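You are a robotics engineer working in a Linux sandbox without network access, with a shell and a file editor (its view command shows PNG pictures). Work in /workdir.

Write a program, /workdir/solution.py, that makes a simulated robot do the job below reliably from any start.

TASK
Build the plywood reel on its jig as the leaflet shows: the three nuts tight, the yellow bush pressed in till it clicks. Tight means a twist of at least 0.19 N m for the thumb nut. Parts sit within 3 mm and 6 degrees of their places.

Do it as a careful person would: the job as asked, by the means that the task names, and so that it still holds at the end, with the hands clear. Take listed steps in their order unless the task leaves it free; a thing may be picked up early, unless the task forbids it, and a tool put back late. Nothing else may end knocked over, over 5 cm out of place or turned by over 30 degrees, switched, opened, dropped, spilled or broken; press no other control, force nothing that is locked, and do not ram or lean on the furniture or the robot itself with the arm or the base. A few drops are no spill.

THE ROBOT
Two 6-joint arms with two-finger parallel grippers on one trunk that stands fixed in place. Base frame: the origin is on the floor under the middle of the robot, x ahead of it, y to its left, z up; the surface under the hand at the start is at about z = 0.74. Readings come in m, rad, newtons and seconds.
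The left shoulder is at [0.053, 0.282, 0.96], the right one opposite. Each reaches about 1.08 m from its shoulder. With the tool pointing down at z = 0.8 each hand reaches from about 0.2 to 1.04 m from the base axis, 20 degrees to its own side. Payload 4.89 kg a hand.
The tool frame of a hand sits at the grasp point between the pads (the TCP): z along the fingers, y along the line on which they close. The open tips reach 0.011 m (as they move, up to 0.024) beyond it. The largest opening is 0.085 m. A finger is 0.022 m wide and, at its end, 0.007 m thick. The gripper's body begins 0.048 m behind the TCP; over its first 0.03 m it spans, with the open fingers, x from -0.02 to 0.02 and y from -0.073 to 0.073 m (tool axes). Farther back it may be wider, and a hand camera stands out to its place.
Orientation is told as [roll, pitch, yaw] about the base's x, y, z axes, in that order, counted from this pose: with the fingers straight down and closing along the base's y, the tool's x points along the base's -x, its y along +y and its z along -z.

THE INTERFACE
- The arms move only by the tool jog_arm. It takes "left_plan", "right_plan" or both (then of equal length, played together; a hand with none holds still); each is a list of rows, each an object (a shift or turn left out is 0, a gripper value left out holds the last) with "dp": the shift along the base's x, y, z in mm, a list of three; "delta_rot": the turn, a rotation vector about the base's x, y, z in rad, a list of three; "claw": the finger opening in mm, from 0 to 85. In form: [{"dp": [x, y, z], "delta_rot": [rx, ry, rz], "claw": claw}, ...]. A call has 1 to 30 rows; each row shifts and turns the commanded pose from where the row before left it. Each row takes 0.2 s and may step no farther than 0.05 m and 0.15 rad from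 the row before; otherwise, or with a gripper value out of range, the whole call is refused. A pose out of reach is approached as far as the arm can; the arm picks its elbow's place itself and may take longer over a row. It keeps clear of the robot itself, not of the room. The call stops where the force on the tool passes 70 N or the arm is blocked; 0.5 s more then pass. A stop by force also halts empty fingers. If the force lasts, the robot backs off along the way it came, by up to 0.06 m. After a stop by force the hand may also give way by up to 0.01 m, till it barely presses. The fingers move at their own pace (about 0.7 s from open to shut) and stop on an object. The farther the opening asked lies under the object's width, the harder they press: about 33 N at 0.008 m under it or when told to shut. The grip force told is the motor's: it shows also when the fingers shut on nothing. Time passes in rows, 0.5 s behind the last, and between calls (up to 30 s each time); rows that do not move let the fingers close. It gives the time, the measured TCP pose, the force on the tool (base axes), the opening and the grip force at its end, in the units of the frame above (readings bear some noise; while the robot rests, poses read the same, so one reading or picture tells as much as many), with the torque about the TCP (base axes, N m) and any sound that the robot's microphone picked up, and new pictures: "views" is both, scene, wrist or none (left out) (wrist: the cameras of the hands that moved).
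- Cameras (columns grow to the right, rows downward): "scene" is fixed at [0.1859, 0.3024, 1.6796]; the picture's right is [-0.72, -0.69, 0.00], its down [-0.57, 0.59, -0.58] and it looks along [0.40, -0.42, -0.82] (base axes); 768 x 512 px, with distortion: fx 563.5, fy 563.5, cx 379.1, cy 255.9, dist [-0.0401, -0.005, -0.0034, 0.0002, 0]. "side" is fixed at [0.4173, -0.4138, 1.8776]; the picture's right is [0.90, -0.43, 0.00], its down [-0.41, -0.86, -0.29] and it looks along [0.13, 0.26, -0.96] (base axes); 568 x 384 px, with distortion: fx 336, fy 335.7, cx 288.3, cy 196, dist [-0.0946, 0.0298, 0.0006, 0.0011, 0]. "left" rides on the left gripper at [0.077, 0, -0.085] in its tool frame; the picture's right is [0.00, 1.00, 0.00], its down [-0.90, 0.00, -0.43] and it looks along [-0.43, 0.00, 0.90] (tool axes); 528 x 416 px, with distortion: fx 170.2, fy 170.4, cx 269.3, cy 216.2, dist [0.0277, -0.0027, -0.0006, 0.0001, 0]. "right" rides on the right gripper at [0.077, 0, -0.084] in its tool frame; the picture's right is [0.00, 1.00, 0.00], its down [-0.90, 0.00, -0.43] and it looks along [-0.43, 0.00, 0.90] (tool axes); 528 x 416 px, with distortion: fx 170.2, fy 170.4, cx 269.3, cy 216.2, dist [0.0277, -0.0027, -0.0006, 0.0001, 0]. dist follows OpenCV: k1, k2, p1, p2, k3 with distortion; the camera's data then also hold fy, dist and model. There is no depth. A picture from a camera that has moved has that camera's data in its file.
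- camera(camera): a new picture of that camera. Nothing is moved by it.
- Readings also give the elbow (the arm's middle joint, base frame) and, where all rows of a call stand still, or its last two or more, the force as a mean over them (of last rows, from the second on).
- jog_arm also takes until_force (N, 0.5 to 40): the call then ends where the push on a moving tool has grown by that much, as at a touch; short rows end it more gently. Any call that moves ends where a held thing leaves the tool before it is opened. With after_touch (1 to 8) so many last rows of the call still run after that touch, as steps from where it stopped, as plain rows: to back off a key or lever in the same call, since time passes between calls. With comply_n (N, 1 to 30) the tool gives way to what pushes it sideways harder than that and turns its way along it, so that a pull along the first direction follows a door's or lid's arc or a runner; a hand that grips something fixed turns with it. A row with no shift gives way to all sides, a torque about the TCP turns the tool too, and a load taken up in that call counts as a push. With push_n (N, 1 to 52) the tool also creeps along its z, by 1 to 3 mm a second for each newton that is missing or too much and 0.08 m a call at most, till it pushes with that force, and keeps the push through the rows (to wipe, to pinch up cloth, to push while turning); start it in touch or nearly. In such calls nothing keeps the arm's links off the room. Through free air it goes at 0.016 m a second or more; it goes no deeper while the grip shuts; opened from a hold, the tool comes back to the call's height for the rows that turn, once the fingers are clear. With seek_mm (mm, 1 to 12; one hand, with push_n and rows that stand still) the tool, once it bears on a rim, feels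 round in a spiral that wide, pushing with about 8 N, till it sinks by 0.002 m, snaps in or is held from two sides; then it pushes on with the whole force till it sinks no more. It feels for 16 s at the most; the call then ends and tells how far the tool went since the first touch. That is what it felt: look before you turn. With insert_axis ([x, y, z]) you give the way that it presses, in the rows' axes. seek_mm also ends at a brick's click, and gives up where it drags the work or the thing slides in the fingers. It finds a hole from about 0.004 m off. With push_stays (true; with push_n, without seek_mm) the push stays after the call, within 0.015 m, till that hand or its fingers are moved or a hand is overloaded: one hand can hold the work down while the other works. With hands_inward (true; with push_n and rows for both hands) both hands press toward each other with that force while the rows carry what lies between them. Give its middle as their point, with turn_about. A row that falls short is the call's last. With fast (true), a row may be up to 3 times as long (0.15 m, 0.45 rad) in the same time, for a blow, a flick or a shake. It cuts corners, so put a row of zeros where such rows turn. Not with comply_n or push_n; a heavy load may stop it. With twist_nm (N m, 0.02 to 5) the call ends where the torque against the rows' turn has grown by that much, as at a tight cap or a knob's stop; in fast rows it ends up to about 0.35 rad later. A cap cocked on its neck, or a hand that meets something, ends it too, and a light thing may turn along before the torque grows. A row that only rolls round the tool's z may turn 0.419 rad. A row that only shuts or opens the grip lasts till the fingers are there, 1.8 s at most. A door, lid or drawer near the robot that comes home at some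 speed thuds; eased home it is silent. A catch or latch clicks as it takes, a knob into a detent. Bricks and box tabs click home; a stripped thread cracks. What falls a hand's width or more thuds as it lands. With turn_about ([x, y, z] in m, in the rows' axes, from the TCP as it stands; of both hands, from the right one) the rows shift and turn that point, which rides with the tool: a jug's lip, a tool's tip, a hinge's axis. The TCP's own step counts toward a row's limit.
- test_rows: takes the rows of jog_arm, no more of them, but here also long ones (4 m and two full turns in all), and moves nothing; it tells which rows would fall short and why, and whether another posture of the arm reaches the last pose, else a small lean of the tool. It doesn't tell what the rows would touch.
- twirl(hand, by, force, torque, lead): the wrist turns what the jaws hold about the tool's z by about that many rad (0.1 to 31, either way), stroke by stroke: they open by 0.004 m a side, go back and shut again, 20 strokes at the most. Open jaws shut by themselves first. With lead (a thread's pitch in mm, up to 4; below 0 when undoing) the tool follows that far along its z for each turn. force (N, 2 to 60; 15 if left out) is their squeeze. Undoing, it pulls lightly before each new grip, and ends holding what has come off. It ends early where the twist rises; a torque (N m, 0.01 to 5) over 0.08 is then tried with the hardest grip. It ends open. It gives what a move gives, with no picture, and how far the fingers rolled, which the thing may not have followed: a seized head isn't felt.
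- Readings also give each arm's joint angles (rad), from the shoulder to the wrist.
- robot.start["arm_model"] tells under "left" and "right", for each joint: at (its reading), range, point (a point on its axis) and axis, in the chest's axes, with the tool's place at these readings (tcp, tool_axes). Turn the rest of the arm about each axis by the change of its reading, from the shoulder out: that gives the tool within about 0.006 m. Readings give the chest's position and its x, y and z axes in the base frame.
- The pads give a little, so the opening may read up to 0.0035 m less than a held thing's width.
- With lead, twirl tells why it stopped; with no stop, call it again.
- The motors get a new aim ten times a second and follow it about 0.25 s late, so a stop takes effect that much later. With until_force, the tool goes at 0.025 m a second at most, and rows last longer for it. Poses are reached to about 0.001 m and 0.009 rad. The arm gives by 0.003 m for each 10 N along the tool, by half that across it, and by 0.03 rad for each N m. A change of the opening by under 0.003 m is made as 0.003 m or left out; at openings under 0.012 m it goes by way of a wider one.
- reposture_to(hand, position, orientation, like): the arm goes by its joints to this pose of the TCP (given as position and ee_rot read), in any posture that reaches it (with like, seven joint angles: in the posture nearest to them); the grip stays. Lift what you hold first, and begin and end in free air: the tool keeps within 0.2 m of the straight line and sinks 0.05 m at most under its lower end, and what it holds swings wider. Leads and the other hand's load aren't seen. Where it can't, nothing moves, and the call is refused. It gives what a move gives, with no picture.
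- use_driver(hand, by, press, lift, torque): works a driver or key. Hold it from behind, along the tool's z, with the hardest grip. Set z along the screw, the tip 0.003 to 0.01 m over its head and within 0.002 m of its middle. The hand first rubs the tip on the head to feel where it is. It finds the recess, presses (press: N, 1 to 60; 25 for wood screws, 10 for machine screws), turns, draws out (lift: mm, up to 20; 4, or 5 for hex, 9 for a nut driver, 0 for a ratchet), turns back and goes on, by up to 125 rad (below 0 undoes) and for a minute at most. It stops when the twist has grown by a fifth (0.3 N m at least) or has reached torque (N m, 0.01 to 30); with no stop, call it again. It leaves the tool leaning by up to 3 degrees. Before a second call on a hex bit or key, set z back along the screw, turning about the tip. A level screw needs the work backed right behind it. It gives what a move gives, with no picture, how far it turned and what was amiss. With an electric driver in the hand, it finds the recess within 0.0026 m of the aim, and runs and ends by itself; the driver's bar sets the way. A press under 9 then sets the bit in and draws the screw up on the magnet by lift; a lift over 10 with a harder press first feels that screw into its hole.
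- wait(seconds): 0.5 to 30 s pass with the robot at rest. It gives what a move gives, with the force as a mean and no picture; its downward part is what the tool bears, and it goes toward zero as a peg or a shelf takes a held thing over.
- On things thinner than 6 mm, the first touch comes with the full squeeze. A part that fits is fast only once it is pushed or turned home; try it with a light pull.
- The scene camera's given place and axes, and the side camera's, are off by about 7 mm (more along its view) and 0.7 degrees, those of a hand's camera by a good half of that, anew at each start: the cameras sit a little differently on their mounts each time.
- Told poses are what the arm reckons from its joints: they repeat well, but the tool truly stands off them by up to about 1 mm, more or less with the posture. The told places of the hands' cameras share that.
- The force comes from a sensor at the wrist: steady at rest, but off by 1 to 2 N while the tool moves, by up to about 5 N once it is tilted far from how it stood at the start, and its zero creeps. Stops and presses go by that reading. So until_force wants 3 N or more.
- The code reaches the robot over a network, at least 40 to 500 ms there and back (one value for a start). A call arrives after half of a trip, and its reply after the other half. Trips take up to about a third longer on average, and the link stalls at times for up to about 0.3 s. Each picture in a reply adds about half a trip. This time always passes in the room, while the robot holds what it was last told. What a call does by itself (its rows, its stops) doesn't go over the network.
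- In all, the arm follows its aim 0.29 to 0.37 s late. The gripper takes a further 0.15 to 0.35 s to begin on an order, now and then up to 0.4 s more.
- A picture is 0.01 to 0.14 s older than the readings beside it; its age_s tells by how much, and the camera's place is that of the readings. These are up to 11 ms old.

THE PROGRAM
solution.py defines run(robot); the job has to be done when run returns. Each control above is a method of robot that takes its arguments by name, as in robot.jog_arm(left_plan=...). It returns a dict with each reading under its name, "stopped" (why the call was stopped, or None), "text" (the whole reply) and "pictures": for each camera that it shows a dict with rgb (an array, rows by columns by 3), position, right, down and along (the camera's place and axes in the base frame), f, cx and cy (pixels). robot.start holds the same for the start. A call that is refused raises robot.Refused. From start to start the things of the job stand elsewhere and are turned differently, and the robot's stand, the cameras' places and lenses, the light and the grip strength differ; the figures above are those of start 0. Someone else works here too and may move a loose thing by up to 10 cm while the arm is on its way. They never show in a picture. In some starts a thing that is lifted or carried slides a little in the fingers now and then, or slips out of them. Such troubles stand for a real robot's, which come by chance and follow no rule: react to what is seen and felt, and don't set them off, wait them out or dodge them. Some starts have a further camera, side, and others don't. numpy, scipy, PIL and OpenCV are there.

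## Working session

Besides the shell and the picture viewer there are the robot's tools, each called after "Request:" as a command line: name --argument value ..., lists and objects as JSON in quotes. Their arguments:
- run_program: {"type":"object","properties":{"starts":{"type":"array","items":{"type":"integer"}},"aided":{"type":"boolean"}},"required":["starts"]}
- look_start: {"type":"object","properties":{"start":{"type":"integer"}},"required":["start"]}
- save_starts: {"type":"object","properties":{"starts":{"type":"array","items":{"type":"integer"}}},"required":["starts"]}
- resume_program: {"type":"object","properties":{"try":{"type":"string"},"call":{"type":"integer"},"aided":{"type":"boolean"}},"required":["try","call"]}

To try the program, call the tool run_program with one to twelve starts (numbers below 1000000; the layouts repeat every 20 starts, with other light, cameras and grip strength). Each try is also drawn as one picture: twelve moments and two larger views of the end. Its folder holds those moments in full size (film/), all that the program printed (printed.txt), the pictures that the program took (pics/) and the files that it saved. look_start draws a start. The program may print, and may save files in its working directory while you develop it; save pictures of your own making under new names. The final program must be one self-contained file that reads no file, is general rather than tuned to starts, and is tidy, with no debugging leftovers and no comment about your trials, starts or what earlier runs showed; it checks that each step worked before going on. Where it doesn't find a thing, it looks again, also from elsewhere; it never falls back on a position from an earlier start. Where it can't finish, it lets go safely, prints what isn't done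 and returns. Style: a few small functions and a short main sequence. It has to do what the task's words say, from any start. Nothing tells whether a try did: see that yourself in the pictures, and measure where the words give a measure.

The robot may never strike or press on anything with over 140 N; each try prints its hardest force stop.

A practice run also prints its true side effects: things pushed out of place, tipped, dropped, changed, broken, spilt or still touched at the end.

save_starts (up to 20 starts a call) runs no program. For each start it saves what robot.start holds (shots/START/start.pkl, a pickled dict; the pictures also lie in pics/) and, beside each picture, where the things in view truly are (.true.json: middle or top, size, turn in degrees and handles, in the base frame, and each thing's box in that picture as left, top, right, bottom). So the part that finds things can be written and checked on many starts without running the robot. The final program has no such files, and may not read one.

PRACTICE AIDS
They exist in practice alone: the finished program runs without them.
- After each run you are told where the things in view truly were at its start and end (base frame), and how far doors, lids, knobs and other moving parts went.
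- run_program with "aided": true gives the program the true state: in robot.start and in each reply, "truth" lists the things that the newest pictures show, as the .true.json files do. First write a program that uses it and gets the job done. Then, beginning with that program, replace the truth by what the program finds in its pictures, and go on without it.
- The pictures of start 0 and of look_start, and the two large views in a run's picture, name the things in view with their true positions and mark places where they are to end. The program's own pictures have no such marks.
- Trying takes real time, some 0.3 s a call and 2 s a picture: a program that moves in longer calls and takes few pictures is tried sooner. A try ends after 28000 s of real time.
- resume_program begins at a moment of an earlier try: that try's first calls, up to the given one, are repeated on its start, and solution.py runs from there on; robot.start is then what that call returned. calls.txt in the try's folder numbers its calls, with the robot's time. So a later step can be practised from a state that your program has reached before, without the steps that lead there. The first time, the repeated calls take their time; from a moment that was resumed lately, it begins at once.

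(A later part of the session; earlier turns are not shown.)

View /workdir/runs/002_start1/pics/000_scene.png

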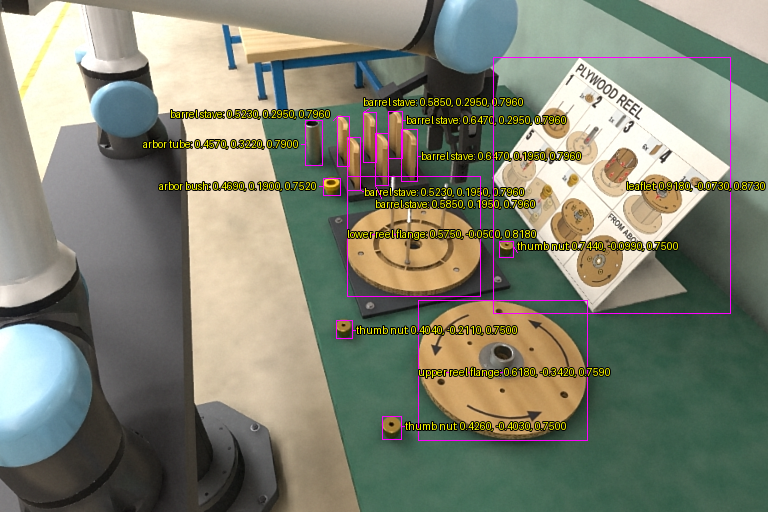

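```bash
cd /workdir
cat > solution.py <<'E'
import numpy as np, pickle
from scipy.spatial.transform import Rotation as Rot
R0=np.diag([-1.,1,-1])
class Arm:
    def __init__(s,robot,side):
        s.r=robot; s.side=side; s.read(robot.start)
    def read(s,rep):
        s.rep=rep
        s.p=np.array(rep[s.side+'_position']); s.R=Rot.from_euler('xyz',rep[s.side+'_ee_rot']).as_matrix()@R0
    def go(s,p,rpy=(0,0,0),claw=None,views='none',step=0.04):
        R=Rot.from_euler('xyz',rpy).as_matrix()@R0
        d=np.array(p)-s.p; w=Rot.from_matrix(R@s.R.T).as_rotvec()
        n=int(max(1,np.ceil(np.linalg.norm(d)/step),np.ceil(np.linalg.norm(w)/0.14)))
        row={'dp':list(d/n*1000),'delta_rot':list(w/n)}
        if claw is not None: row['claw']=claw
        rep=s.r.jog_arm(**{s.side+'_plan':[row]*n},views=views)
        s.read(rep)
        print(s.side,'aim',np.round(p,4),np.round(rpy,3),'got',s.p,rep[s.side+'_ee_rot'],rep['stopped'],'t',rep['time'])
        return rep
def run(robot):
    T={}
    for t in robot.start['truth']: T.setdefault(t['name'],[]).append(np.array(t['centre']))
    L,R=Arm(robot,'left'),Arm(robot,'right')
    j=T['lower reel flange'][0]; u=T['upper reel flange'][0]
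    log=[]
    def shot(a,p,rpy=(0,0,0),claw=None):
        rep=a.go(p,rpy,claw,'wrist'); log.append(rep)
    shot(R,[j[0]+0.02,j[1],0.95])
    print(R.rep['text'])
    shot(R,[j[0]+0.06,j[1],0.92],(0,0.3,0))
    shot(R,[j[0]+0.02,j[1],0.905])
    shot(R,[j[0]+0.02,j[1],1.0])
    shot(R,[u[0]+0.02,u[1],0.95])
    shot(R,[u[0]+0.03,u[1],0.85],(0,0.3,0))
    shot(R,[u[0]+0.0,u[1],0.80])
    n=T['thumb nut'][0]
    R.go([n[0],n[1],0.9])
    shot(R,[n[0],n[1],0.80])
    shot(R,[n[0],n[1],0.76])
    shot(R,[n[0],n[1],0.78],(0,-0.5,0))
    R.go([n[0],n[1],1.0])
    s=np.mean(T['barrel stave'],0)
    shot(L,[s[0]+0.03,s[1],0.95])
    shot(L,[s[0]+0.03,s[1],0.89])
    shot(L,[s[0]-0.062,s[1]+0.05,0.87])
    b=T['arbor bush'][0]; t=T['arbor tube'][0]
    L.go([t[0],t[1],0.95])
    shot(L,[t[0],t[1],0.87])
    L.go([b[0],b[1],0.95])
    shot(L,[b[0],b[1],0.80])
    shot(L,[b[0],b[1],0.77])
    shot(L,[b[0],b[1],0.78],(0,-0.5,0))
    L.go([b[0],b[1],1.05])
    shot(L,[0.80,-0.1,1.0],(0,-0.5,0))
    pickle.dump(log,open('log.pkl','wb'))
E
```

```text
(no output)
```

Request:
run_program --starts '[0]' --aided true

```text
start 0: the program ran to its end; ended at 39 s after 23 calls; force stops 0; side effects: none; picture: runs/003_start0/film.png
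truly, at the start (base frame, m): barrel stave middle [0.623, 0.195, 0.796], turned 0.0 degrees; barrel stave middle [0.623, 0.095, 0.796], turned 0.0 degrees; barrel stave middle [0.685, 0.195, 0.796], turned 0.0 degrees; barrel stave middle [0.685, 0.095, 0.796], turned 0.0 degrees; barrel stave middle [0.747, 0.195, 0.796], turned 0.0 degrees; barrel stave middle [0.747, 0.095, 0.796], turned 0.0 degrees; arbor tube middle [0.518, 0.24, 0.79], turned 137.0 degrees; upper reel flange middle [0.763, -0.527, 0.759], turned -179.0 degrees; thumb nut middle [0.562, -0.368, 0.75], turned 157.0 degrees; thumb nut middle [0.633, -0.359, 0.75], turned -23.0 degrees; thumb nut middle [0.502, -0.405, 0.75], turned -139.0 degrees; arbor bush middle [0.525, 0.066, 0.752], turned -97.0 degrees; lower reel flange middle [0.675, -0.15, 0.818], turned -90.0 degrees
truly, at the end (base frame, m): barrel stave middle [0.623, 0.195, 0.796], turned 0.0 degrees; barrel stave middle [0.623, 0.095, 0.796], turned 0.0 degrees; barrel stave middle [0.685, 0.195, 0.796], turned 0.0 degrees; barrel stave middle [0.685, 0.095, 0.796], turned 0.0 degrees; barrel stave middle [0.747, 0.195, 0.796], turned 0.0 degrees; barrel stave middle [0.747, 0.095, 0.796], turned 0.0 degrees; arbor tube middle [0.518, 0.24, 0.79], turned 137.0 degrees; upper reel flange middle [0.763, -0.527, 0.759], turned -179.0 degrees; thumb nut middle [0.562, -0.368, 0.75], turned 157.0 degrees; thumb nut middle [0.633, -0.359, 0.75], turned -23.0 degrees; thumb nut middle [0.502, -0.405, 0.75], turned -139.0 degrees; arbor bush middle [0.525, 0.066, 0.752], turned -97.0 degrees; lower reel flange middle [0.675, -0.15, 0.818], turned -90.0 degrees; leaflet middle [1.021, -0.23, 0.873], turned -88.0 degrees
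es: [0.206, 0.517, 0.0, 1.412, 1.927, 1.571, 0.208]
right_elbow: [0.264, -0.37, 1.33]
right joints allow a turn about the tool's z of: [2.793, -3.142]
chest position: [0.0, 0.0, 0.9602]
chest axes: [[1.0, 0.0001, -0.0001], [-0.0001, 1.0, 0.0], [0.0001, 0.0, 1.0]]
right aim [ 0.735 -0.15   0.92 ] [0.  0.3 0. ] got [ 0.7347 -0.1498  0.92  ] [0.0, 0.297, 0.0] None t 3.4
right aim [ 0.695 -0.15   0.905] [0 0 0] got [ 0.6954 -0.15    0.905 ] [0.0, 0.002, 0.0] None t 4.8
right aim [ 0.695 -0.15   1.   ] [0 0 0] got [ 0.6953 -0.15    0.9997] [0.0, 0.002, 0.0] None t 6.2
right aim [ 0.783 -0.527  0.95 ] [0 0 0] got [ 0.7832 -0.5274  0.9496] [0.001, 0.0, 0.0] None t 9.1
right aim [ 0.793 -0.527  0.85 ] [0.  0.3 0. ] got [ 0.7935 -0.5265  0.8498] [0.002, 0.295, 0.0] None t 10.4
right aim [ 0.763 -0.527  0.8  ] [0 0 0] got [ 0.7624 -0.5279  0.8007] [-0.005, 0.002, -0.002] None t 11.8
right aim [ 0.562 -0.368  0.9  ] [0 0 0] got [ 0.5617 -0.3679  0.8996] [0.002, -0.002, 0.007] None t 14.0
right aim [ 0.562 -0.368  0.8  ] [0 0 0] got [ 0.5625 -0.3678  0.8005] [0.003, 0.0, -0.002] None t 15.4
right aim [ 0.562 -0.368  0.76 ] [0 0 0] got [ 0.5623 -0.3678  0.7594] [-0.004, 0.007, -0.002] None t 16.7
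right aim [ 0.562 -0.368  0.78 ] [ 0.  -0.5  0. ] got [ 0.5618 -0.3676  0.7808] [0.002, -0.501, -0.003] None t 18.3
right aim [ 0.562 -0.368  1.   ] [0 0 0] got [ 0.5628 -0.3687  0.9992] [0.0, -0.007, 0.002] None t 21.2
left aim [0.715 0.145 0.95 ] [0 0 0] got [0.7148 0.1453 0.9501] [0.0, 0.0, 0.0] None t 22.9
left aim [0.715 0.145 0.89 ] [0 0 0] got [0.7155 0.1449 0.8908] [-0.002, 0.0, 0.0] None t 24.1
left aim [0.623 0.195 0.87 ] [0 0 0] got [0.6226 0.1955 0.8698] [-0.002, -0.004, 0.0] None t 25.5
left aim [0.518 0.24  0.95 ] [0 0 0] got [0.518  0.2395 0.9497] [0.004, 0.002, 0.0] None t 27.1
left aim [0.518 0.24  0.87 ] [0 0 0] got [0.5181 0.2404 0.8705] [0.0, 0.002, 0.0] None t 28.2
left aim [0.525 0.066 0.95 ] [0 0 0] got [0.5246 0.0656 0.949 ] [0.002, 0.002, 0.0] None t 30.0
left aim [0.525 0.066 0.8  ] [0 0 0] got [0.5252 0.0663 0.8002] [0.0, 0.003, 0.0] None t 31.6
left aim [0.525 0.066 0.77 ] [0 0 0] got [0.5252 0.0662 0.7706] [-0.002, 0.002, 0.0] None t 32.6
left aim [0.525 0.066 0.78 ] [ 0.  -0.5  0. ] got [0.5249 0.066  0.7798] [-0.004, -0.503, -0.002] None t 34.3
left aim [0.525 0.066 1.05 ] [0 0 0] got [0.525  0.0659 1.0505] [0.004, -0.007, 0.0] None t 36.5
left aim [ 0.8 -0.1  1. ] [ 0.  -0.5  0. ] got [ 0.8    -0.0993  0.9999] [0.002, -0.492, 0.005] None t 39.0
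```

```bash
cd /workdir; ls runs/003_start0 runs/003_start0/pics; head -40 runs/003_start0/printed.txt; cat runs/003_start0/calls.txt | head -5
cat > tmp/mont.py <<'E'
import sys, cv2, numpy as np
# usage: mont.py out cols scale [crop=x0,y0,x1,y1] files...
out,cols,scale=sys.argv[1],int(sys.argv[2]),float(sys.argv[3]); fs=sys.argv[4:]
crop=None
if fs[0].startswith('crop='): crop=[int(v) for v in fs[0][5:].split(',')]; fs=fs[1:]
ims=[]
for f in fs:
    im=cv2.imread(f)
    if crop: im=im[crop[1]:crop[3],crop[0]:crop[2]]
    im=cv2.resize(im,None,fx=scale,fy=scale,interpolation=cv2.INTER_CUBIC if scale>1 else cv2.INTER_AREA)
    cv2.putText(im,f.split('/')[-1][:-4],(3,14),0,0.5,(0,0,255),1); ims.append(im)
H=max(i.shape[0] for i in ims); W=max(i.shape[1] for i in ims)
ims=[np.pad(i,((0,H-i.shape[0]),(0,W-i.shape[1]),(0,0))) for i in ims]
while len(ims)%cols: ims.append(np.zeros_like(ims[0]))
cv2.imwrite(out,np.vstack([np.hstack(ims[i:i+cols]) for i in range(0,len(ims),cols)]))
E
python3 tmp/mont.py tmp/m.png 2 1.8 runs/003_start0/pics/00[1-4]_right.png
```

```text
runs/003_start0:
calls.txt
film
film.png
log.pkl
pics
printed.txt
solution.py

runs/003_start0/pics:
000_left.json
000_left.png
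000_right.json
000_right.png
000_scene.json
000_scene.png
000_side.json
000_side.png
001_right.json
001_right.png
002_right.json
002_right.png
003_right.json
003_right.png
004_right.json
004_right.png
006_right.json
006_right.png
007_right.json
007_right.png
008_right.json
008_right.png
011_right.json
011_right.png
012_right.json
012_right.png
013_right.json
013_right.png
016_left.json
016_left.png
017_left.json
017_left.png
019_left.json
019_left.png
021_left.json
021_left.png
024_left.json
024_left.png
025_left.json
025_left.png
026_left.json
026_left.png
029_left.json
029_left.png
right aim [ 0.695 -0.15   0.95 ] [0 0 0] got [ 0.6948 -0.1502  0.9502] [0.0, 0.002, 0.0] None t 2.0
time: 2.0
left_position: [0.6445, 0.2565, 1.0069]
left_ee_rot: [0.0, -0.002, 0.0]
left_wrist_force: [-0.2, -0.1, 0.3]
left_moment: [0.02, -0.02, 0.0]
left_opening: 0.0853
left_finger_force: 0.1
left_joint angles: [0.051, 0.281, 0.0, 1.599, 1.881, 1.571, 0.051]
left_elbow: [0.1779, 0.407, 1.3679]
right_position: [0.6948, -0.1502, 0.9502]
right_ee_rot: [0.0, 0.002, 0.0]
right_wrist_force: [0.3, 0.4, 1.0]
right_moment: [-0.06, 0.04, 0.0]
right_opening: 0.0853
right_finger_force: 0.0
right_joint angles: [0.206, 0.517, 0.0, 1.412, 1.927, 1.571, 0.208]
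right_elbow: [0.264, -0.37, 1.33]
right joints allow a turn about the tool's z of: [2.793, -3.142]
chest position: [0.0, 0.0, 0.9602]
chest axes: [[1.0, 0.0001, -0.0001], [-0.0001, 1.0, 0.0], [0.0001, 0.0, 1.0]]
right aim [ 0.735 -0.15   0.92 ] [0.  0.3 0. ] got [ 0.7347 -0.1498  0.92  ] [0.0, 0.297, 0.0] None t 3.4
right aim [ 0.695 -0.15   0.905] [0 0 0] got [ 0.6954 -0.15    0.905 ] [0.0, 0.002, 0.0] None t 4.8
right aim [ 0.695 -0.15   1.   ] [0 0 0] got [ 0.6953 -0.15    0.9997] [0.0, 0.002, 0.0] None t 6.2
right aim [ 0.783 -0.527  0.95 ] [0 0 0] got [ 0.7832 -0.5274  0.9496] [0.001, 0.0, 0.0] None t 9.1
right aim [ 0.793 -0.527  0.85 ] [0.  0.3 0. ] got [ 0.7935 -0.5265  0.8498] [0.002, 0.295, 0.0] None t 10.4
right aim [ 0.763 -0.527  0.8  ] [0 0 0] got [ 0.7624 -0.5279  0.8007] [-0.005, 0.002, -0.002] None t 11.8
right aim [ 0.562 -0.368  0.9  ] [0 0 0] got [ 0.5617 -0.3679  0.8996] [0.002, -0.002, 0.007] None t 14.0
right aim [ 0.562 -0.368  0.8  ] [0 0 0] got [ 0.5625 -0.3678  0.8005] [0.003, 0.0, -0.002] None t 15.4
right aim [ 0.562 -0.368  0.76 ] [0 0 0] got [ 0.5623 -0.3678  0.7594] [-0.004, 0.007, -0.002] None t 16.7
right aim [ 0.562 -0.368  0.78 ] [ 0.  -0.5  0. ] got [ 0.5618 -0.3676  0.7808] [0.002, -0.501, -0.003] None t 18.3
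right aim [ 0.562 -0.368  1.   ] [0 0 0] got [ 0.5628 -0.3687  0.9992] [0.0, -0.007, 0.002] None t 21.2
left aim [0.715 0.145 0.95 ] [0 0 0] got [0.7148 0.1453 0.9501] [0.0, 0.0, 0.0] None t 22.9
left aim [0.715 0.145 0.89 ] [0 0 0] got [0.7155 0.1449 0.8908] [-0.002, 0.0, 0.0] None t 24.1
left aim [0.623 0.195 0.87 ] [0 0 0] got [0.6226 0.1955 0.8698] [-0.002, -0.004, 0.0] None t 25.5
left aim [0.518 0.24  0.95 ] [0 0 0] got [0.518  0.2395 0.9497] [0.004, 0.002, 0.0] None t 27.1
left aim [0.518 0.24  0.87 ] [0 0 0] got [0.5181 0.2404 0.8705] [0.0, 0.002, 0.0] None t 28.2
left aim [0.525 0.066 0.95 ] [0 0 0] got [0.5246 0.0656 0.949 ] [0.002, 0.002, 0.0] None t 30.0
left aim [0.525 0.066 0.8  ] [0 0 0] got [0.5252 0.0663 0.8002] [0.0, 0.003, 0.0] None t 31.6
left aim [0.525 0.066 0.77 ] [0 0 0] got [0.5252 0.0662 0.7706] [-0.002, 0.002, 0.0] None t 32.6
1 2.0 s jog_arm
2 3.4 s jog_arm
3 4.8 s jog_arm
4 6.2 s jog_arm
5 9.1 s jog_arm
```

View /workdir/tmp/m.png

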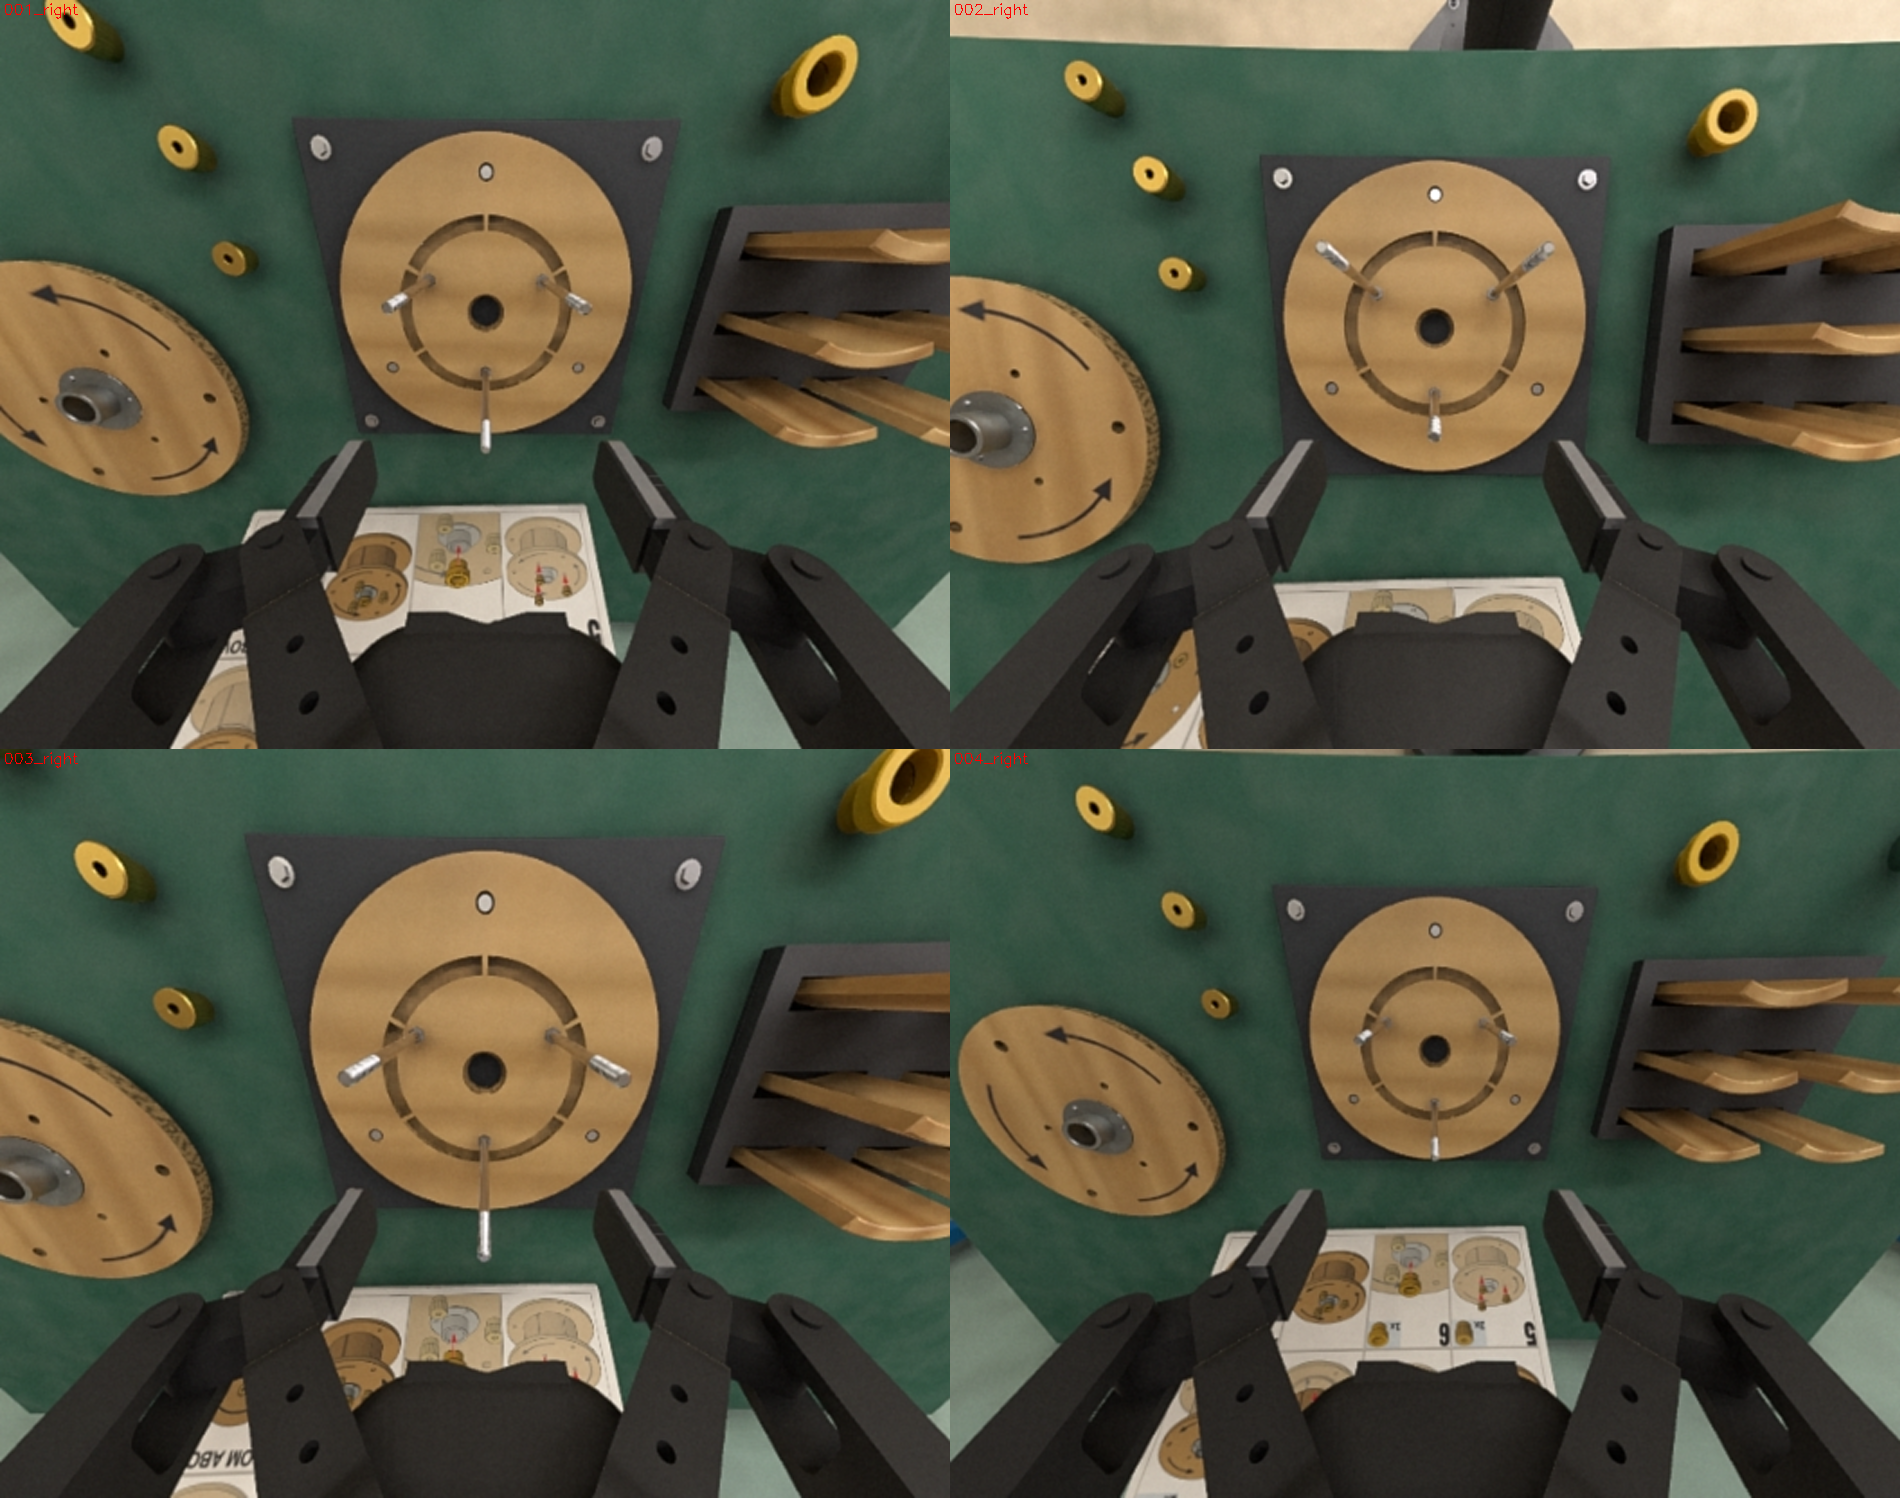

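```bash
cd /workdir; P=runs/003_start0/pics; python3 tmp/mont.py tmp/m.png 3 1.4 crop=64,0,464,300 $P/007_right.png $P/008_right.png $P/012_right.png $P/013_right.png $P/016_left.png $P/017_left.png $P/019_left.png $P/021_left.png $P/026_left.png
```

```text
(no output)
```

View /workdir/tmp/m.png

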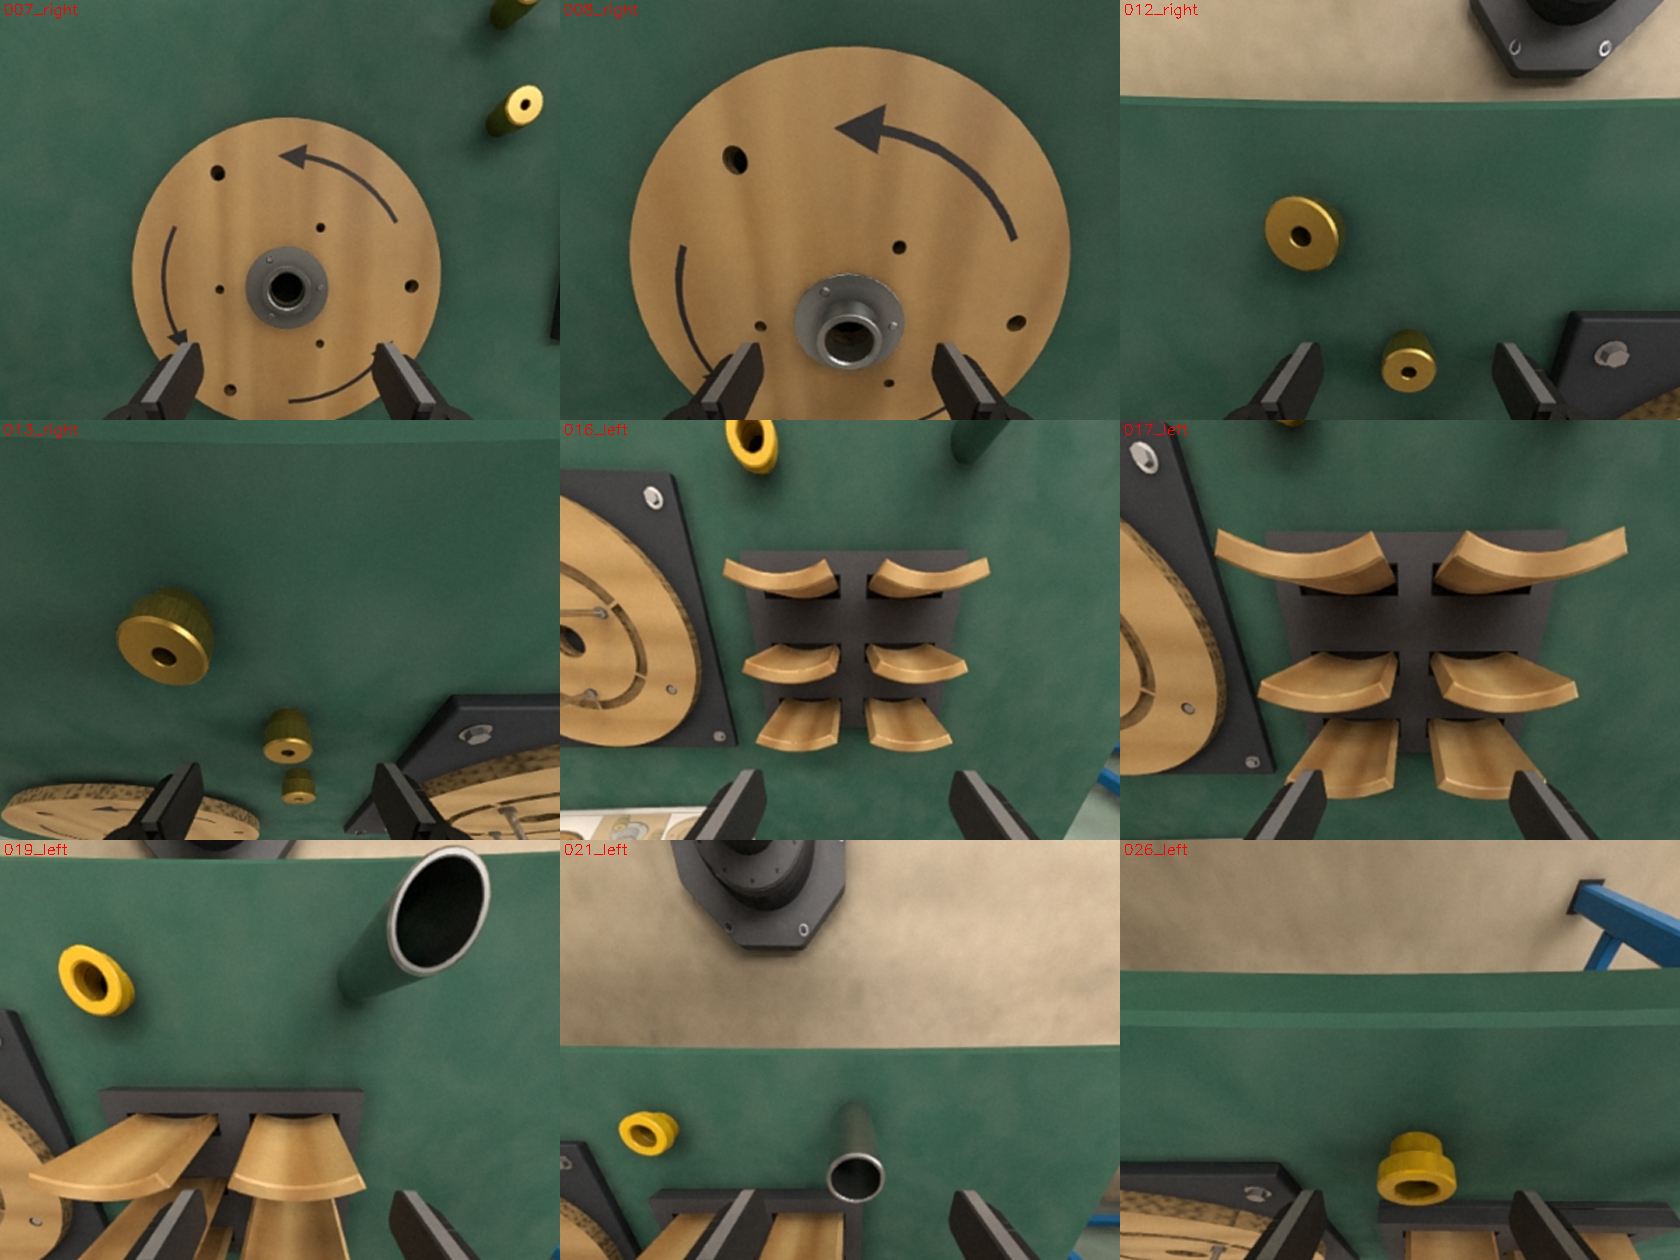

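```bash
cd /workdir
cat > tmp/devarm.py <<'E'
import numpy as np, pickle
from scipy.spatial.transform import Rotation as Rot
R0=np.diag([-1.,1,-1])
class Arm:
    def __init__(s,robot,side):
        s.r=robot; s.side=side; s.read(robot.start)
    def read(s,rep):
        s.rep=rep
        s.p=np.array(rep[s.side+'_position']); s.R=Rot.from_euler('xyz',rep[s.side+'_ee_rot']).as_matrix()@R0
    def go(s,p,rpy=(0,0,0),claw=None,views='none',step=0.04,still=0,**kw):
        R=Rot.from_euler('xyz',rpy).as_matrix()@R0
        d=np.array(p)-s.p; w=Rot.from_matrix(R@s.R.T).as_rotvec()
        n=int(max(1,np.ceil(np.linalg.norm(d)/step),np.ceil(np.linalg.norm(w)/0.14)))
        row={'dp':list(d/n*1000),'delta_rot':list(w/n)}
        if claw is not None: row['claw']=claw
        rep=s.r.jog_arm(**{s.side+'_plan':[row]*n+[{}]*still},views=views,**kw)
        s.read(rep)
        print(s.side,'aim',np.round(p,4),np.round(rpy,3),'got',s.p,rep[s.side+'_ee_rot'],rep['stopped'],'t',rep['time'],'F',rep[s.side+'_wrist_force'],rep[s.side+'_opening'],rep[s.side+'_finger_force'])
        return rep
    def jog(s,rows,views='none',**kw):
        rep=s.r.jog_arm(**{s.side+'_plan':rows},views=views,**kw); s.read(rep)
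        print(s.side,'jog',rows[0],len(rows),kw,'got',s.p,rep[s.side+'_ee_rot'],rep['stopped'],'t',rep['time'],'F',rep[s.side+'_wrist_force'],rep[s.side+'_opening'],rep[s.side+'_finger_force'])
        return rep
E
cat tmp/devarm.py > solution.py; cat >> solution.py <<'E'
def run(robot):
    T={}
    for t in robot.start['truth']: T.setdefault(t['name'],[]).append(np.array(t['centre']))
    L,R=Arm(robot,'left'),Arm(robot,'right')
    j=T['lower reel flange'][0]; u=T['upper reel flange'][0]
    log=[]
    def shot(a,p,rpy=(0,0,0),claw=None):
        rep=a.go(p,rpy,claw,'wrist',still=1); log.append((a.side,rep))
    for a,home in ((R,[0.55,-0.5,1.05]),(L,[0.55,0.4,1.05])):
        a.go([j[0],j[1],1.0])
        for yaw in (0,-1.2,-2.4,-1.0,1.2,2.2):
            shot(a,[j[0],j[1],0.925],(0,0,yaw))
        a.go([j[0],j[1],0.925],(0,0,1))
        shot(a,[j[0]+0.05,j[1],0.93],(0,0.35,0))
        shot(a,[j[0]-0.05,j[1],0.93],(0,-0.2,0))
        shot(a,[j[0],j[1]+0.04,0.93],(-0.3,0,0))
        shot(a,[j[0],j[1]-0.04,0.93],(0.3,0,0))
        # where does a plan begin: commanded or measured pose?
        for k in range(3): a.jog([{}]*2)
        for k in range(3): a.jog([{'dp':[0.3,0,0]}])
        a.go(home)
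    print(L.rep['text'])
    pickle.dump(log,open('log.pkl','wb'))
E
```

```text
(no output)
```

Request:
run_program --starts '[0]' --aided true

```text
start 0: the program ran to its end; ended at 78 s after 38 calls; force stops 0; side effects: none; picture: runs/004_start0/film.png
truly, at the start (base frame, m): barrel stave middle [0.623, 0.195, 0.796], turned 0.0 degrees; barrel stave middle [0.623, 0.095, 0.796], turned 0.0 degrees; barrel stave middle [0.685, 0.195, 0.796], turned 0.0 degrees; barrel stave middle [0.685, 0.095, 0.796], turned 0.0 degrees; barrel stave middle [0.747, 0.195, 0.796], turned 0.0 degrees; barrel stave middle [0.747, 0.095, 0.796], turned 0.0 degrees; arbor tube middle [0.518, 0.24, 0.79], turned 137.0 degrees; upper reel flange middle [0.763, -0.527, 0.759], turned -179.0 degrees; thumb nut middle [0.562, -0.368, 0.75], turned 157.0 degrees; thumb nut middle [0.633, -0.359, 0.75], turned -23.0 degrees; thumb nut middle [0.502, -0.405, 0.75], turned -139.0 degrees; arbor bush middle [0.525, 0.066, 0.752], turned -97.0 degrees; lower reel flange middle [0.675, -0.15, 0.818], turned -90.0 degrees
truly, at the end (base frame, m): barrel stave middle [0.623, 0.195, 0.796], turned 0.0 degrees; barrel stave middle [0.623, 0.095, 0.796], turned 0.0 degrees; barrel stave middle [0.685, 0.195, 0.796], turned 0.0 degrees; barrel stave middle [0.685, 0.095, 0.796], turned 0.0 degrees; barrel stave middle [0.747, 0.195, 0.796], turned 0.0 degrees; barrel stave middle [0.747, 0.095, 0.796], turned 0.0 degrees; arbor tube middle [0.518, 0.24, 0.79], turned 137.0 degrees; upper reel flange middle [0.763, -0.527, 0.759], turned -179.0 degrees; thumb nut middle [0.562, -0.368, 0.75], turned 157.0 degrees; thumb nut middle [0.633, -0.359,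 0.75], turned -23.0 degrees; thumb nut middle [0.502, -0.405, 0.75], turned -139.0 degrees; arbor bush middle [0.525, 0.066, 0.752], turned -97.0 degrees
3 0.1
left aim [ 0.675 -0.15   0.925] [0.  0.  2.2] got [ 0.6749 -0.1501  0.9243] [0.002, 0.0, 2.197] None t 58.0 F [-0.2, -0.2, -0.2] 0.0853 0.0
left aim [ 0.675 -0.15   0.925] [0 0 1] got [ 0.6751 -0.1502  0.9253] [0.0, 0.0, 1.002] None t 60.6 F [0.2, -0.3, 0.0] 0.0853 0.1
left aim [ 0.725 -0.15   0.93 ] [0.   0.35 0.  ] got [ 0.706  -0.1495  0.9284] [0.035, 0.225, 0.359] None t 62.6 F [0.1, 0.2, 0.0] 0.0853 0.1
left aim [ 0.625 -0.15   0.93 ] [ 0.  -0.2  0. ] got [ 0.625  -0.1504  0.9301] [-0.002, -0.199, 0.002] None t 64.4 F [-0.7, 0.2, -0.1] 0.0853 0.1
left aim [ 0.675 -0.11   0.93 ] [-0.3  0.   0. ] got [ 0.6747 -0.1093  0.9302] [-0.298, 0.0, 0.004] None t 66.0 F [-0.7, 0.6, -0.1] 0.0853 0.1
left aim [ 0.675 -0.19   0.93 ] [0.3 0.  0. ] got [ 0.6746 -0.1793  0.9296] [0.224, -0.003, -0.002] None t 68.0 F [-0.2, -0.5, -0.2] 0.0853 0.1
left jog {} 2 {} got [ 0.6746 -0.1792  0.9296] [0.224, -0.003, -0.002] None t 69.2 F [-0.5, -0.4, 0.1] 0.0853 0.0
left jog {} 2 {} got [ 0.6746 -0.1792  0.9296] [0.224, -0.003, -0.002] None t 70.3 F [-0.3, -0.8, -0.4] 0.0853 0.1
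left jog {} 2 {} got [ 0.6746 -0.1791  0.9296] [0.224, -0.003, -0.002] None t 71.5 F [-0.3, -0.6, -0.1] 0.0853 0.0
left jog {'dp': [0.3, 0, 0]} 1 {} got [ 0.6746 -0.1792  0.9296] [0.224, -0.003, -0.002] None t 72.4 F [-0.1, -0.5, 0.1] 0.0853 0.2
left jog {'dp': [0.3, 0, 0]} 1 {} got [ 0.6754 -0.1783  0.9298] [0.224, -0.003, -0.002] None t 73.4 F [-0.1, -0.5, 0.3] 0.0853 0.0
left jog {'dp': [0.3, 0, 0]} 1 {} got [ 0.6754 -0.1783  0.9298] [0.224, -0.003, -0.002] None t 74.3 F [-0.2, -0.2, 0.1] 0.0853 0.0
left aim [0.55 0.4  1.05] [0 0 0] got [0.5505 0.3985 1.0492] [-0.002, -0.003, 0.0] None t 78.4 F [-0.9, -0.4, 0.1] 0.0853 0.0
time: 78.4
left_position: [0.5505, 0.3985, 1.0492]
left_ee_rot: [-0.002, -0.003, 0.0]
left_wrist_force: [-0.9, -0.4, 0.1]
left_moment: [0.05, -0.13, 0.01]
left_opening: 0.0853
left_finger_force: 0.0
left_joint angles: [-0.234, -0.021, 0.0, 1.834, 1.815, 1.569, -0.234]
left_elbow: [0.0531, 0.4109, 1.3851]
right_position: [0.55, -0.4994, 1.0502]
right_ee_rot: [0.002, 0.007, -0.004]
right_wrist_force: [-0.1, 0.6, 0.5]
right_moment: [-0.08, -0.02, 0.0]
right_opening: 0.0853
right_finger_force: 0.1
right_joint angles: [-0.435, -0.003, 0.0, 1.812, 1.801, 1.573, -0.429]
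right_elbow: [0.0621, -0.4129, 1.3849]
left joints allow a turn about the tool's z of: [2.793, -3.142]
chest position: [-0.0001, 0.0001, 0.9602]
chest axes: [[1.0, 0.0001, 0.0], [-0.0001, 1.0, 0.0], [0.0, 0.0, 1.0]]
```

```bash
cd /workdir; cut -c1-150 runs/004_start0/printed.txt | head -28; python3 -c "
import pickle
log=pickle.load(open('runs/004_start0/log.pkl','rb'))
for s,r in log:
    if s=='left': print(r['left_joint angles'], [l for l in r['text'].split('\n') if not l.startswith(('left_','right_','time','chest'))])
print(log[0][1].keys())
"
```

```text
right aim [ 0.675 -0.15   1.   ] [0 0 0] got [ 0.6751 -0.1491  0.9993] [0.0, 0.002, 0.0] None t 1.8 F [0.4, 0.4, 0.6] 0.0853 0.0
right aim [ 0.675 -0.15   0.925] [0 0 0] got [ 0.6752 -0.1507  0.9258] [0.0, 0.0, -0.002] None t 3.1 F [0.0, 0.6, 0.0] 0.0853 0.2
right aim [ 0.675 -0.15   0.925] [ 0.   0.  -1.2] got [ 0.675  -0.1495  0.9252] [0.0, 0.0, -1.196] None t 5.9 F [0.5, -0.1, 1.0] 0.0853 0.1
right aim [ 0.675 -0.15   0.925] [ 0.   0.  -2.4] got [ 0.6753 -0.15    0.9251] [-0.002, -0.002, -2.398] None t 8.7 F [0.2, 0.0, 0.1] 0.0853 0.2
right aim [ 0.675 -0.15   0.925] [ 0.  0. -1.] got [ 0.6752 -0.15    0.925 ] [-0.002, -0.002, -1.002] None t 11.7 F [-0.1, 0.0, 1.1] 0.0853 0.1
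right aim [ 0.675 -0.15   0.925] [0.  0.  1.2] got [ 0.6752 -0.1503  0.925 ] [0.002, -0.002, 1.199] None t 15.9 F [1.0, -0.4, 0.9] 0.0853 0.1
right aim [ 0.675 -0.15   0.925] [0.  0.  2.2] got [ 0.6752 -0.1503  0.9251] [0.0, 0.002, 2.203] None t 18.5 F [-0.4, 0.6, 0.7] 0.0853 0.1
right aim [ 0.675 -0.15   0.925] [0 0 1] got [ 0.6753 -0.1504  0.9252] [-0.002, 0.004, 1.0] None t 21.1 F [0.2, -0.2, 0.8] 0.0853 0.0
right aim [ 0.725 -0.15   0.93 ] [0.   0.35 0.  ] got [ 0.7246 -0.1493  0.9298] [0.005, 0.349, 0.0] None t 23.6 F [1.0, 0.4, 0.3] 0.0853 0.1
right aim [ 0.625 -0.15   0.93 ] [ 0.  -0.2  0. ] got [ 0.6253 -0.1507  0.9302] [-0.001, -0.204, 0.002] None t 25.4 F [-0.6, -0.4, 0.6] 0.0853 0.1
right aim [ 0.675 -0.11   0.93 ] [-0.3  0.   0. ] got [ 0.6749 -0.1103  0.9297] [-0.3, 0.002, -0.002] None t 27.0 F [0.3, -0.8, 0.9] 0.0853 0.1
right aim [ 0.675 -0.19   0.93 ] [0.3 0.  0. ] got [ 0.6749 -0.189   0.9306] [0.3, -0.005, -0.002] None t 29.1 F [-0.7, 0.1, -0.1] 0.0853 0.0
right jog {} 2 {} got [ 0.6749 -0.1889  0.9303] [0.299, -0.005, -0.002] None t 30.3 F [-0.7, 0.2, -0.1] 0.0853 0.0
right jog {} 2 {} got [ 0.6749 -0.1889  0.9303] [0.299, -0.005, -0.002] None t 31.7 F [-0.4, 0.4, 0.1] 0.0853 0.0
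right jog {} 2 {} got [ 0.6749 -0.1889  0.9303] [0.299, -0.005, -0.002] None t 32.8 F [-0.5, 0.4, 0.1] 0.0853 0.1
right jog {'dp': [0.3, 0, 0]} 1 {} got [ 0.6749 -0.1889  0.9303] [0.299, -0.005, -0.002] None t 33.8 F [-0.6, 0.3, -0.1] 0.0853 0.2
right jog {'dp': [0.3, 0, 0]} 1 {} got [ 0.6757 -0.1897  0.9303] [0.299, -0.005, -0.002] None t 34.7 F [-0.2, 0.6, -0.3] 0.0853 0.0
right jog {'dp': [0.3, 0, 0]} 1 {} got [ 0.6757 -0.1896  0.9303] [0.299, -0.005, -0.002] None t 35.7 F [-0.5, 0.4, -0.1] 0.0853 0.1
right aim [ 0.55 -0.5   1.05] [0 0 0] got [ 0.5497 -0.4996  1.0502] [0.004, 0.005, -0.003] None t 38.2 F [0.1, 0.5, 1.1] 0.0853 0.0
left aim [ 0.675 -0.15   1.   ] [0 0 0] got [ 0.6749 -0.149   1.    ] [0.002, 0.0, 0.0] None t 41.2 F [-0.4, -0.5, 0.1] 0.0853 0.0
left aim [ 0.675 -0.15   0.925] [0 0 0] got [ 0.6748 -0.1503  0.9253] [-0.002, 0.0, 0.0] None t 42.5 F [0.0, -0.3, 0.0] 0.0853 0.0
left aim [ 0.675 -0.15   0.925] [ 0.   0.  -1.2] got [ 0.6749 -0.1503  0.9253] [-0.002, -0.002, -1.201] None t 45.3 F [-0.1, -0.2, 0.2] 0.0853 0.1
left aim [ 0.675 -0.15   0.925] [ 0.   0.  -2.4] got [ 0.675  -0.1503  0.9255] [0.0, -0.002, -2.4] None t 48.1 F [-0.4, -0.6, 0.8] 0.0853 0.1
left aim [ 0.675 -0.15   0.925] [ 0.  0. -1.] got [ 0.6752 -0.1503  0.9255] [0.0, 0.003, -0.999] None t 51.3 F [-0.8, -0.5, 0.6] 0.0853 0.1
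left aim [ 0.675 -0.15   0.925] [0.  0.  1.2] got [ 0.6752 -0.1502  0.9255] [0.002, 0.005, 1.199] None t 55.5 F [0.0, -0.1, 0.2] 0.0853 0.1
left aim [ 0.675 -0.15   0.925] [0.  0.  2.2] got [ 0.6749 -0.1501  0.9243] [0.002, 0.0, 2.197] None t 58.0 F [-0.2, -0.2, -0.2] 0.0853 0.0
left aim [ 0.675 -0.15   0.925] [0 0 1] got [ 0.6751 -0.1502  0.9253] [0.0, 0.0, 1.002] None t 60.6 F [0.2, -0.3, 0.0] 0.0853 0.1
left aim [ 0.725 -0.15   0.93 ] [0.   0.35 0.  ] got [ 0.706  -0.1495  0.9284] [0.035, 0.225, 0.359] None t 62.6 F [0.1, 0.2, 0.0] 0.0853 0.1
[0.586, 0.923, 0.0, 0.775, 1.698, 1.571, 0.586] ["left joints allow a turn about the tool's z of: [3.491, -2.443]"]
[0.586, 0.923, 0.0, 0.775, 1.696, 1.569, -0.613] ["left joints allow a turn about the tool's z of: [2.443, -3.665]"]
[0.586, 0.923, 0.0, 0.771, 1.695, 1.569, -1.812] ["left joints allow a turn about the tool's z of: [1.222, -4.712]"]
[0.588, 0.927, 0.0, 0.766, 1.689, 1.573, -0.41] ["left joints allow a turn about the tool's z of: [2.618, -3.316]"]
[0.586, 0.925, 0.0, 0.77, 1.693, 1.566, 1.784] ["left joints allow a turn about the tool's z of: [4.712, -1.222]"]
[0.586, 0.923, 0.0, 0.775, 1.698, 1.569, 2.784] ["left joints allow a turn about the tool's z of: [5.76, -0.175]"]
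[0.524, 1.279, 0.0, 0.035, 1.143, 1.421, 0.866] ['left hand out of reach, approached as far as the arm can: row 6 (row 6: joint 3 at its end (1 is at the shoulder); short by 0.006 m and 0.105 rad)', "left joints allow a turn about the tool's z of: [3.84, -2.094]"]
[0.658, 0.74, 0.0, 1.148, 2.047, 1.691, 0.651] ["left joints allow a turn about the tool's z of: [3.665, -2.269]"]
[0.464, 0.735, 0.0, 1.166, 2.04, 1.306, 0.487] ["left joints allow a turn about the tool's z of: [3.491, -2.443]"]
[0.667, 1.272, 0.0, 0.056, 1.192, 1.749, 0.675] ['left hand out of reach, approached as far as the arm can: row 5 (row 5: joint 3 at its end (1 is at the shoulder); short by 0.011 m and 0.07 rad)', "left joints allow a turn about the tool's z of: [3.665, -2.269]"]
dict_keys(['stopped', 'text', 'time', 'left_position', 'left_ee_rot', 'left_wrist_force', 'left_moment', 'left_opening', 'left_finger_force', 'left_joint angles', 'left_elbow', 'right_position', 'right_ee_rot', 'right_wrist_force', 'right_moment', 'right_opening', 'right_finger_force', 'right_joint angles', 'right_elbow', "right joints allow a turn about the tool's z of", 'chest position', 'chest axes', 'truth', 'pictures'])
```

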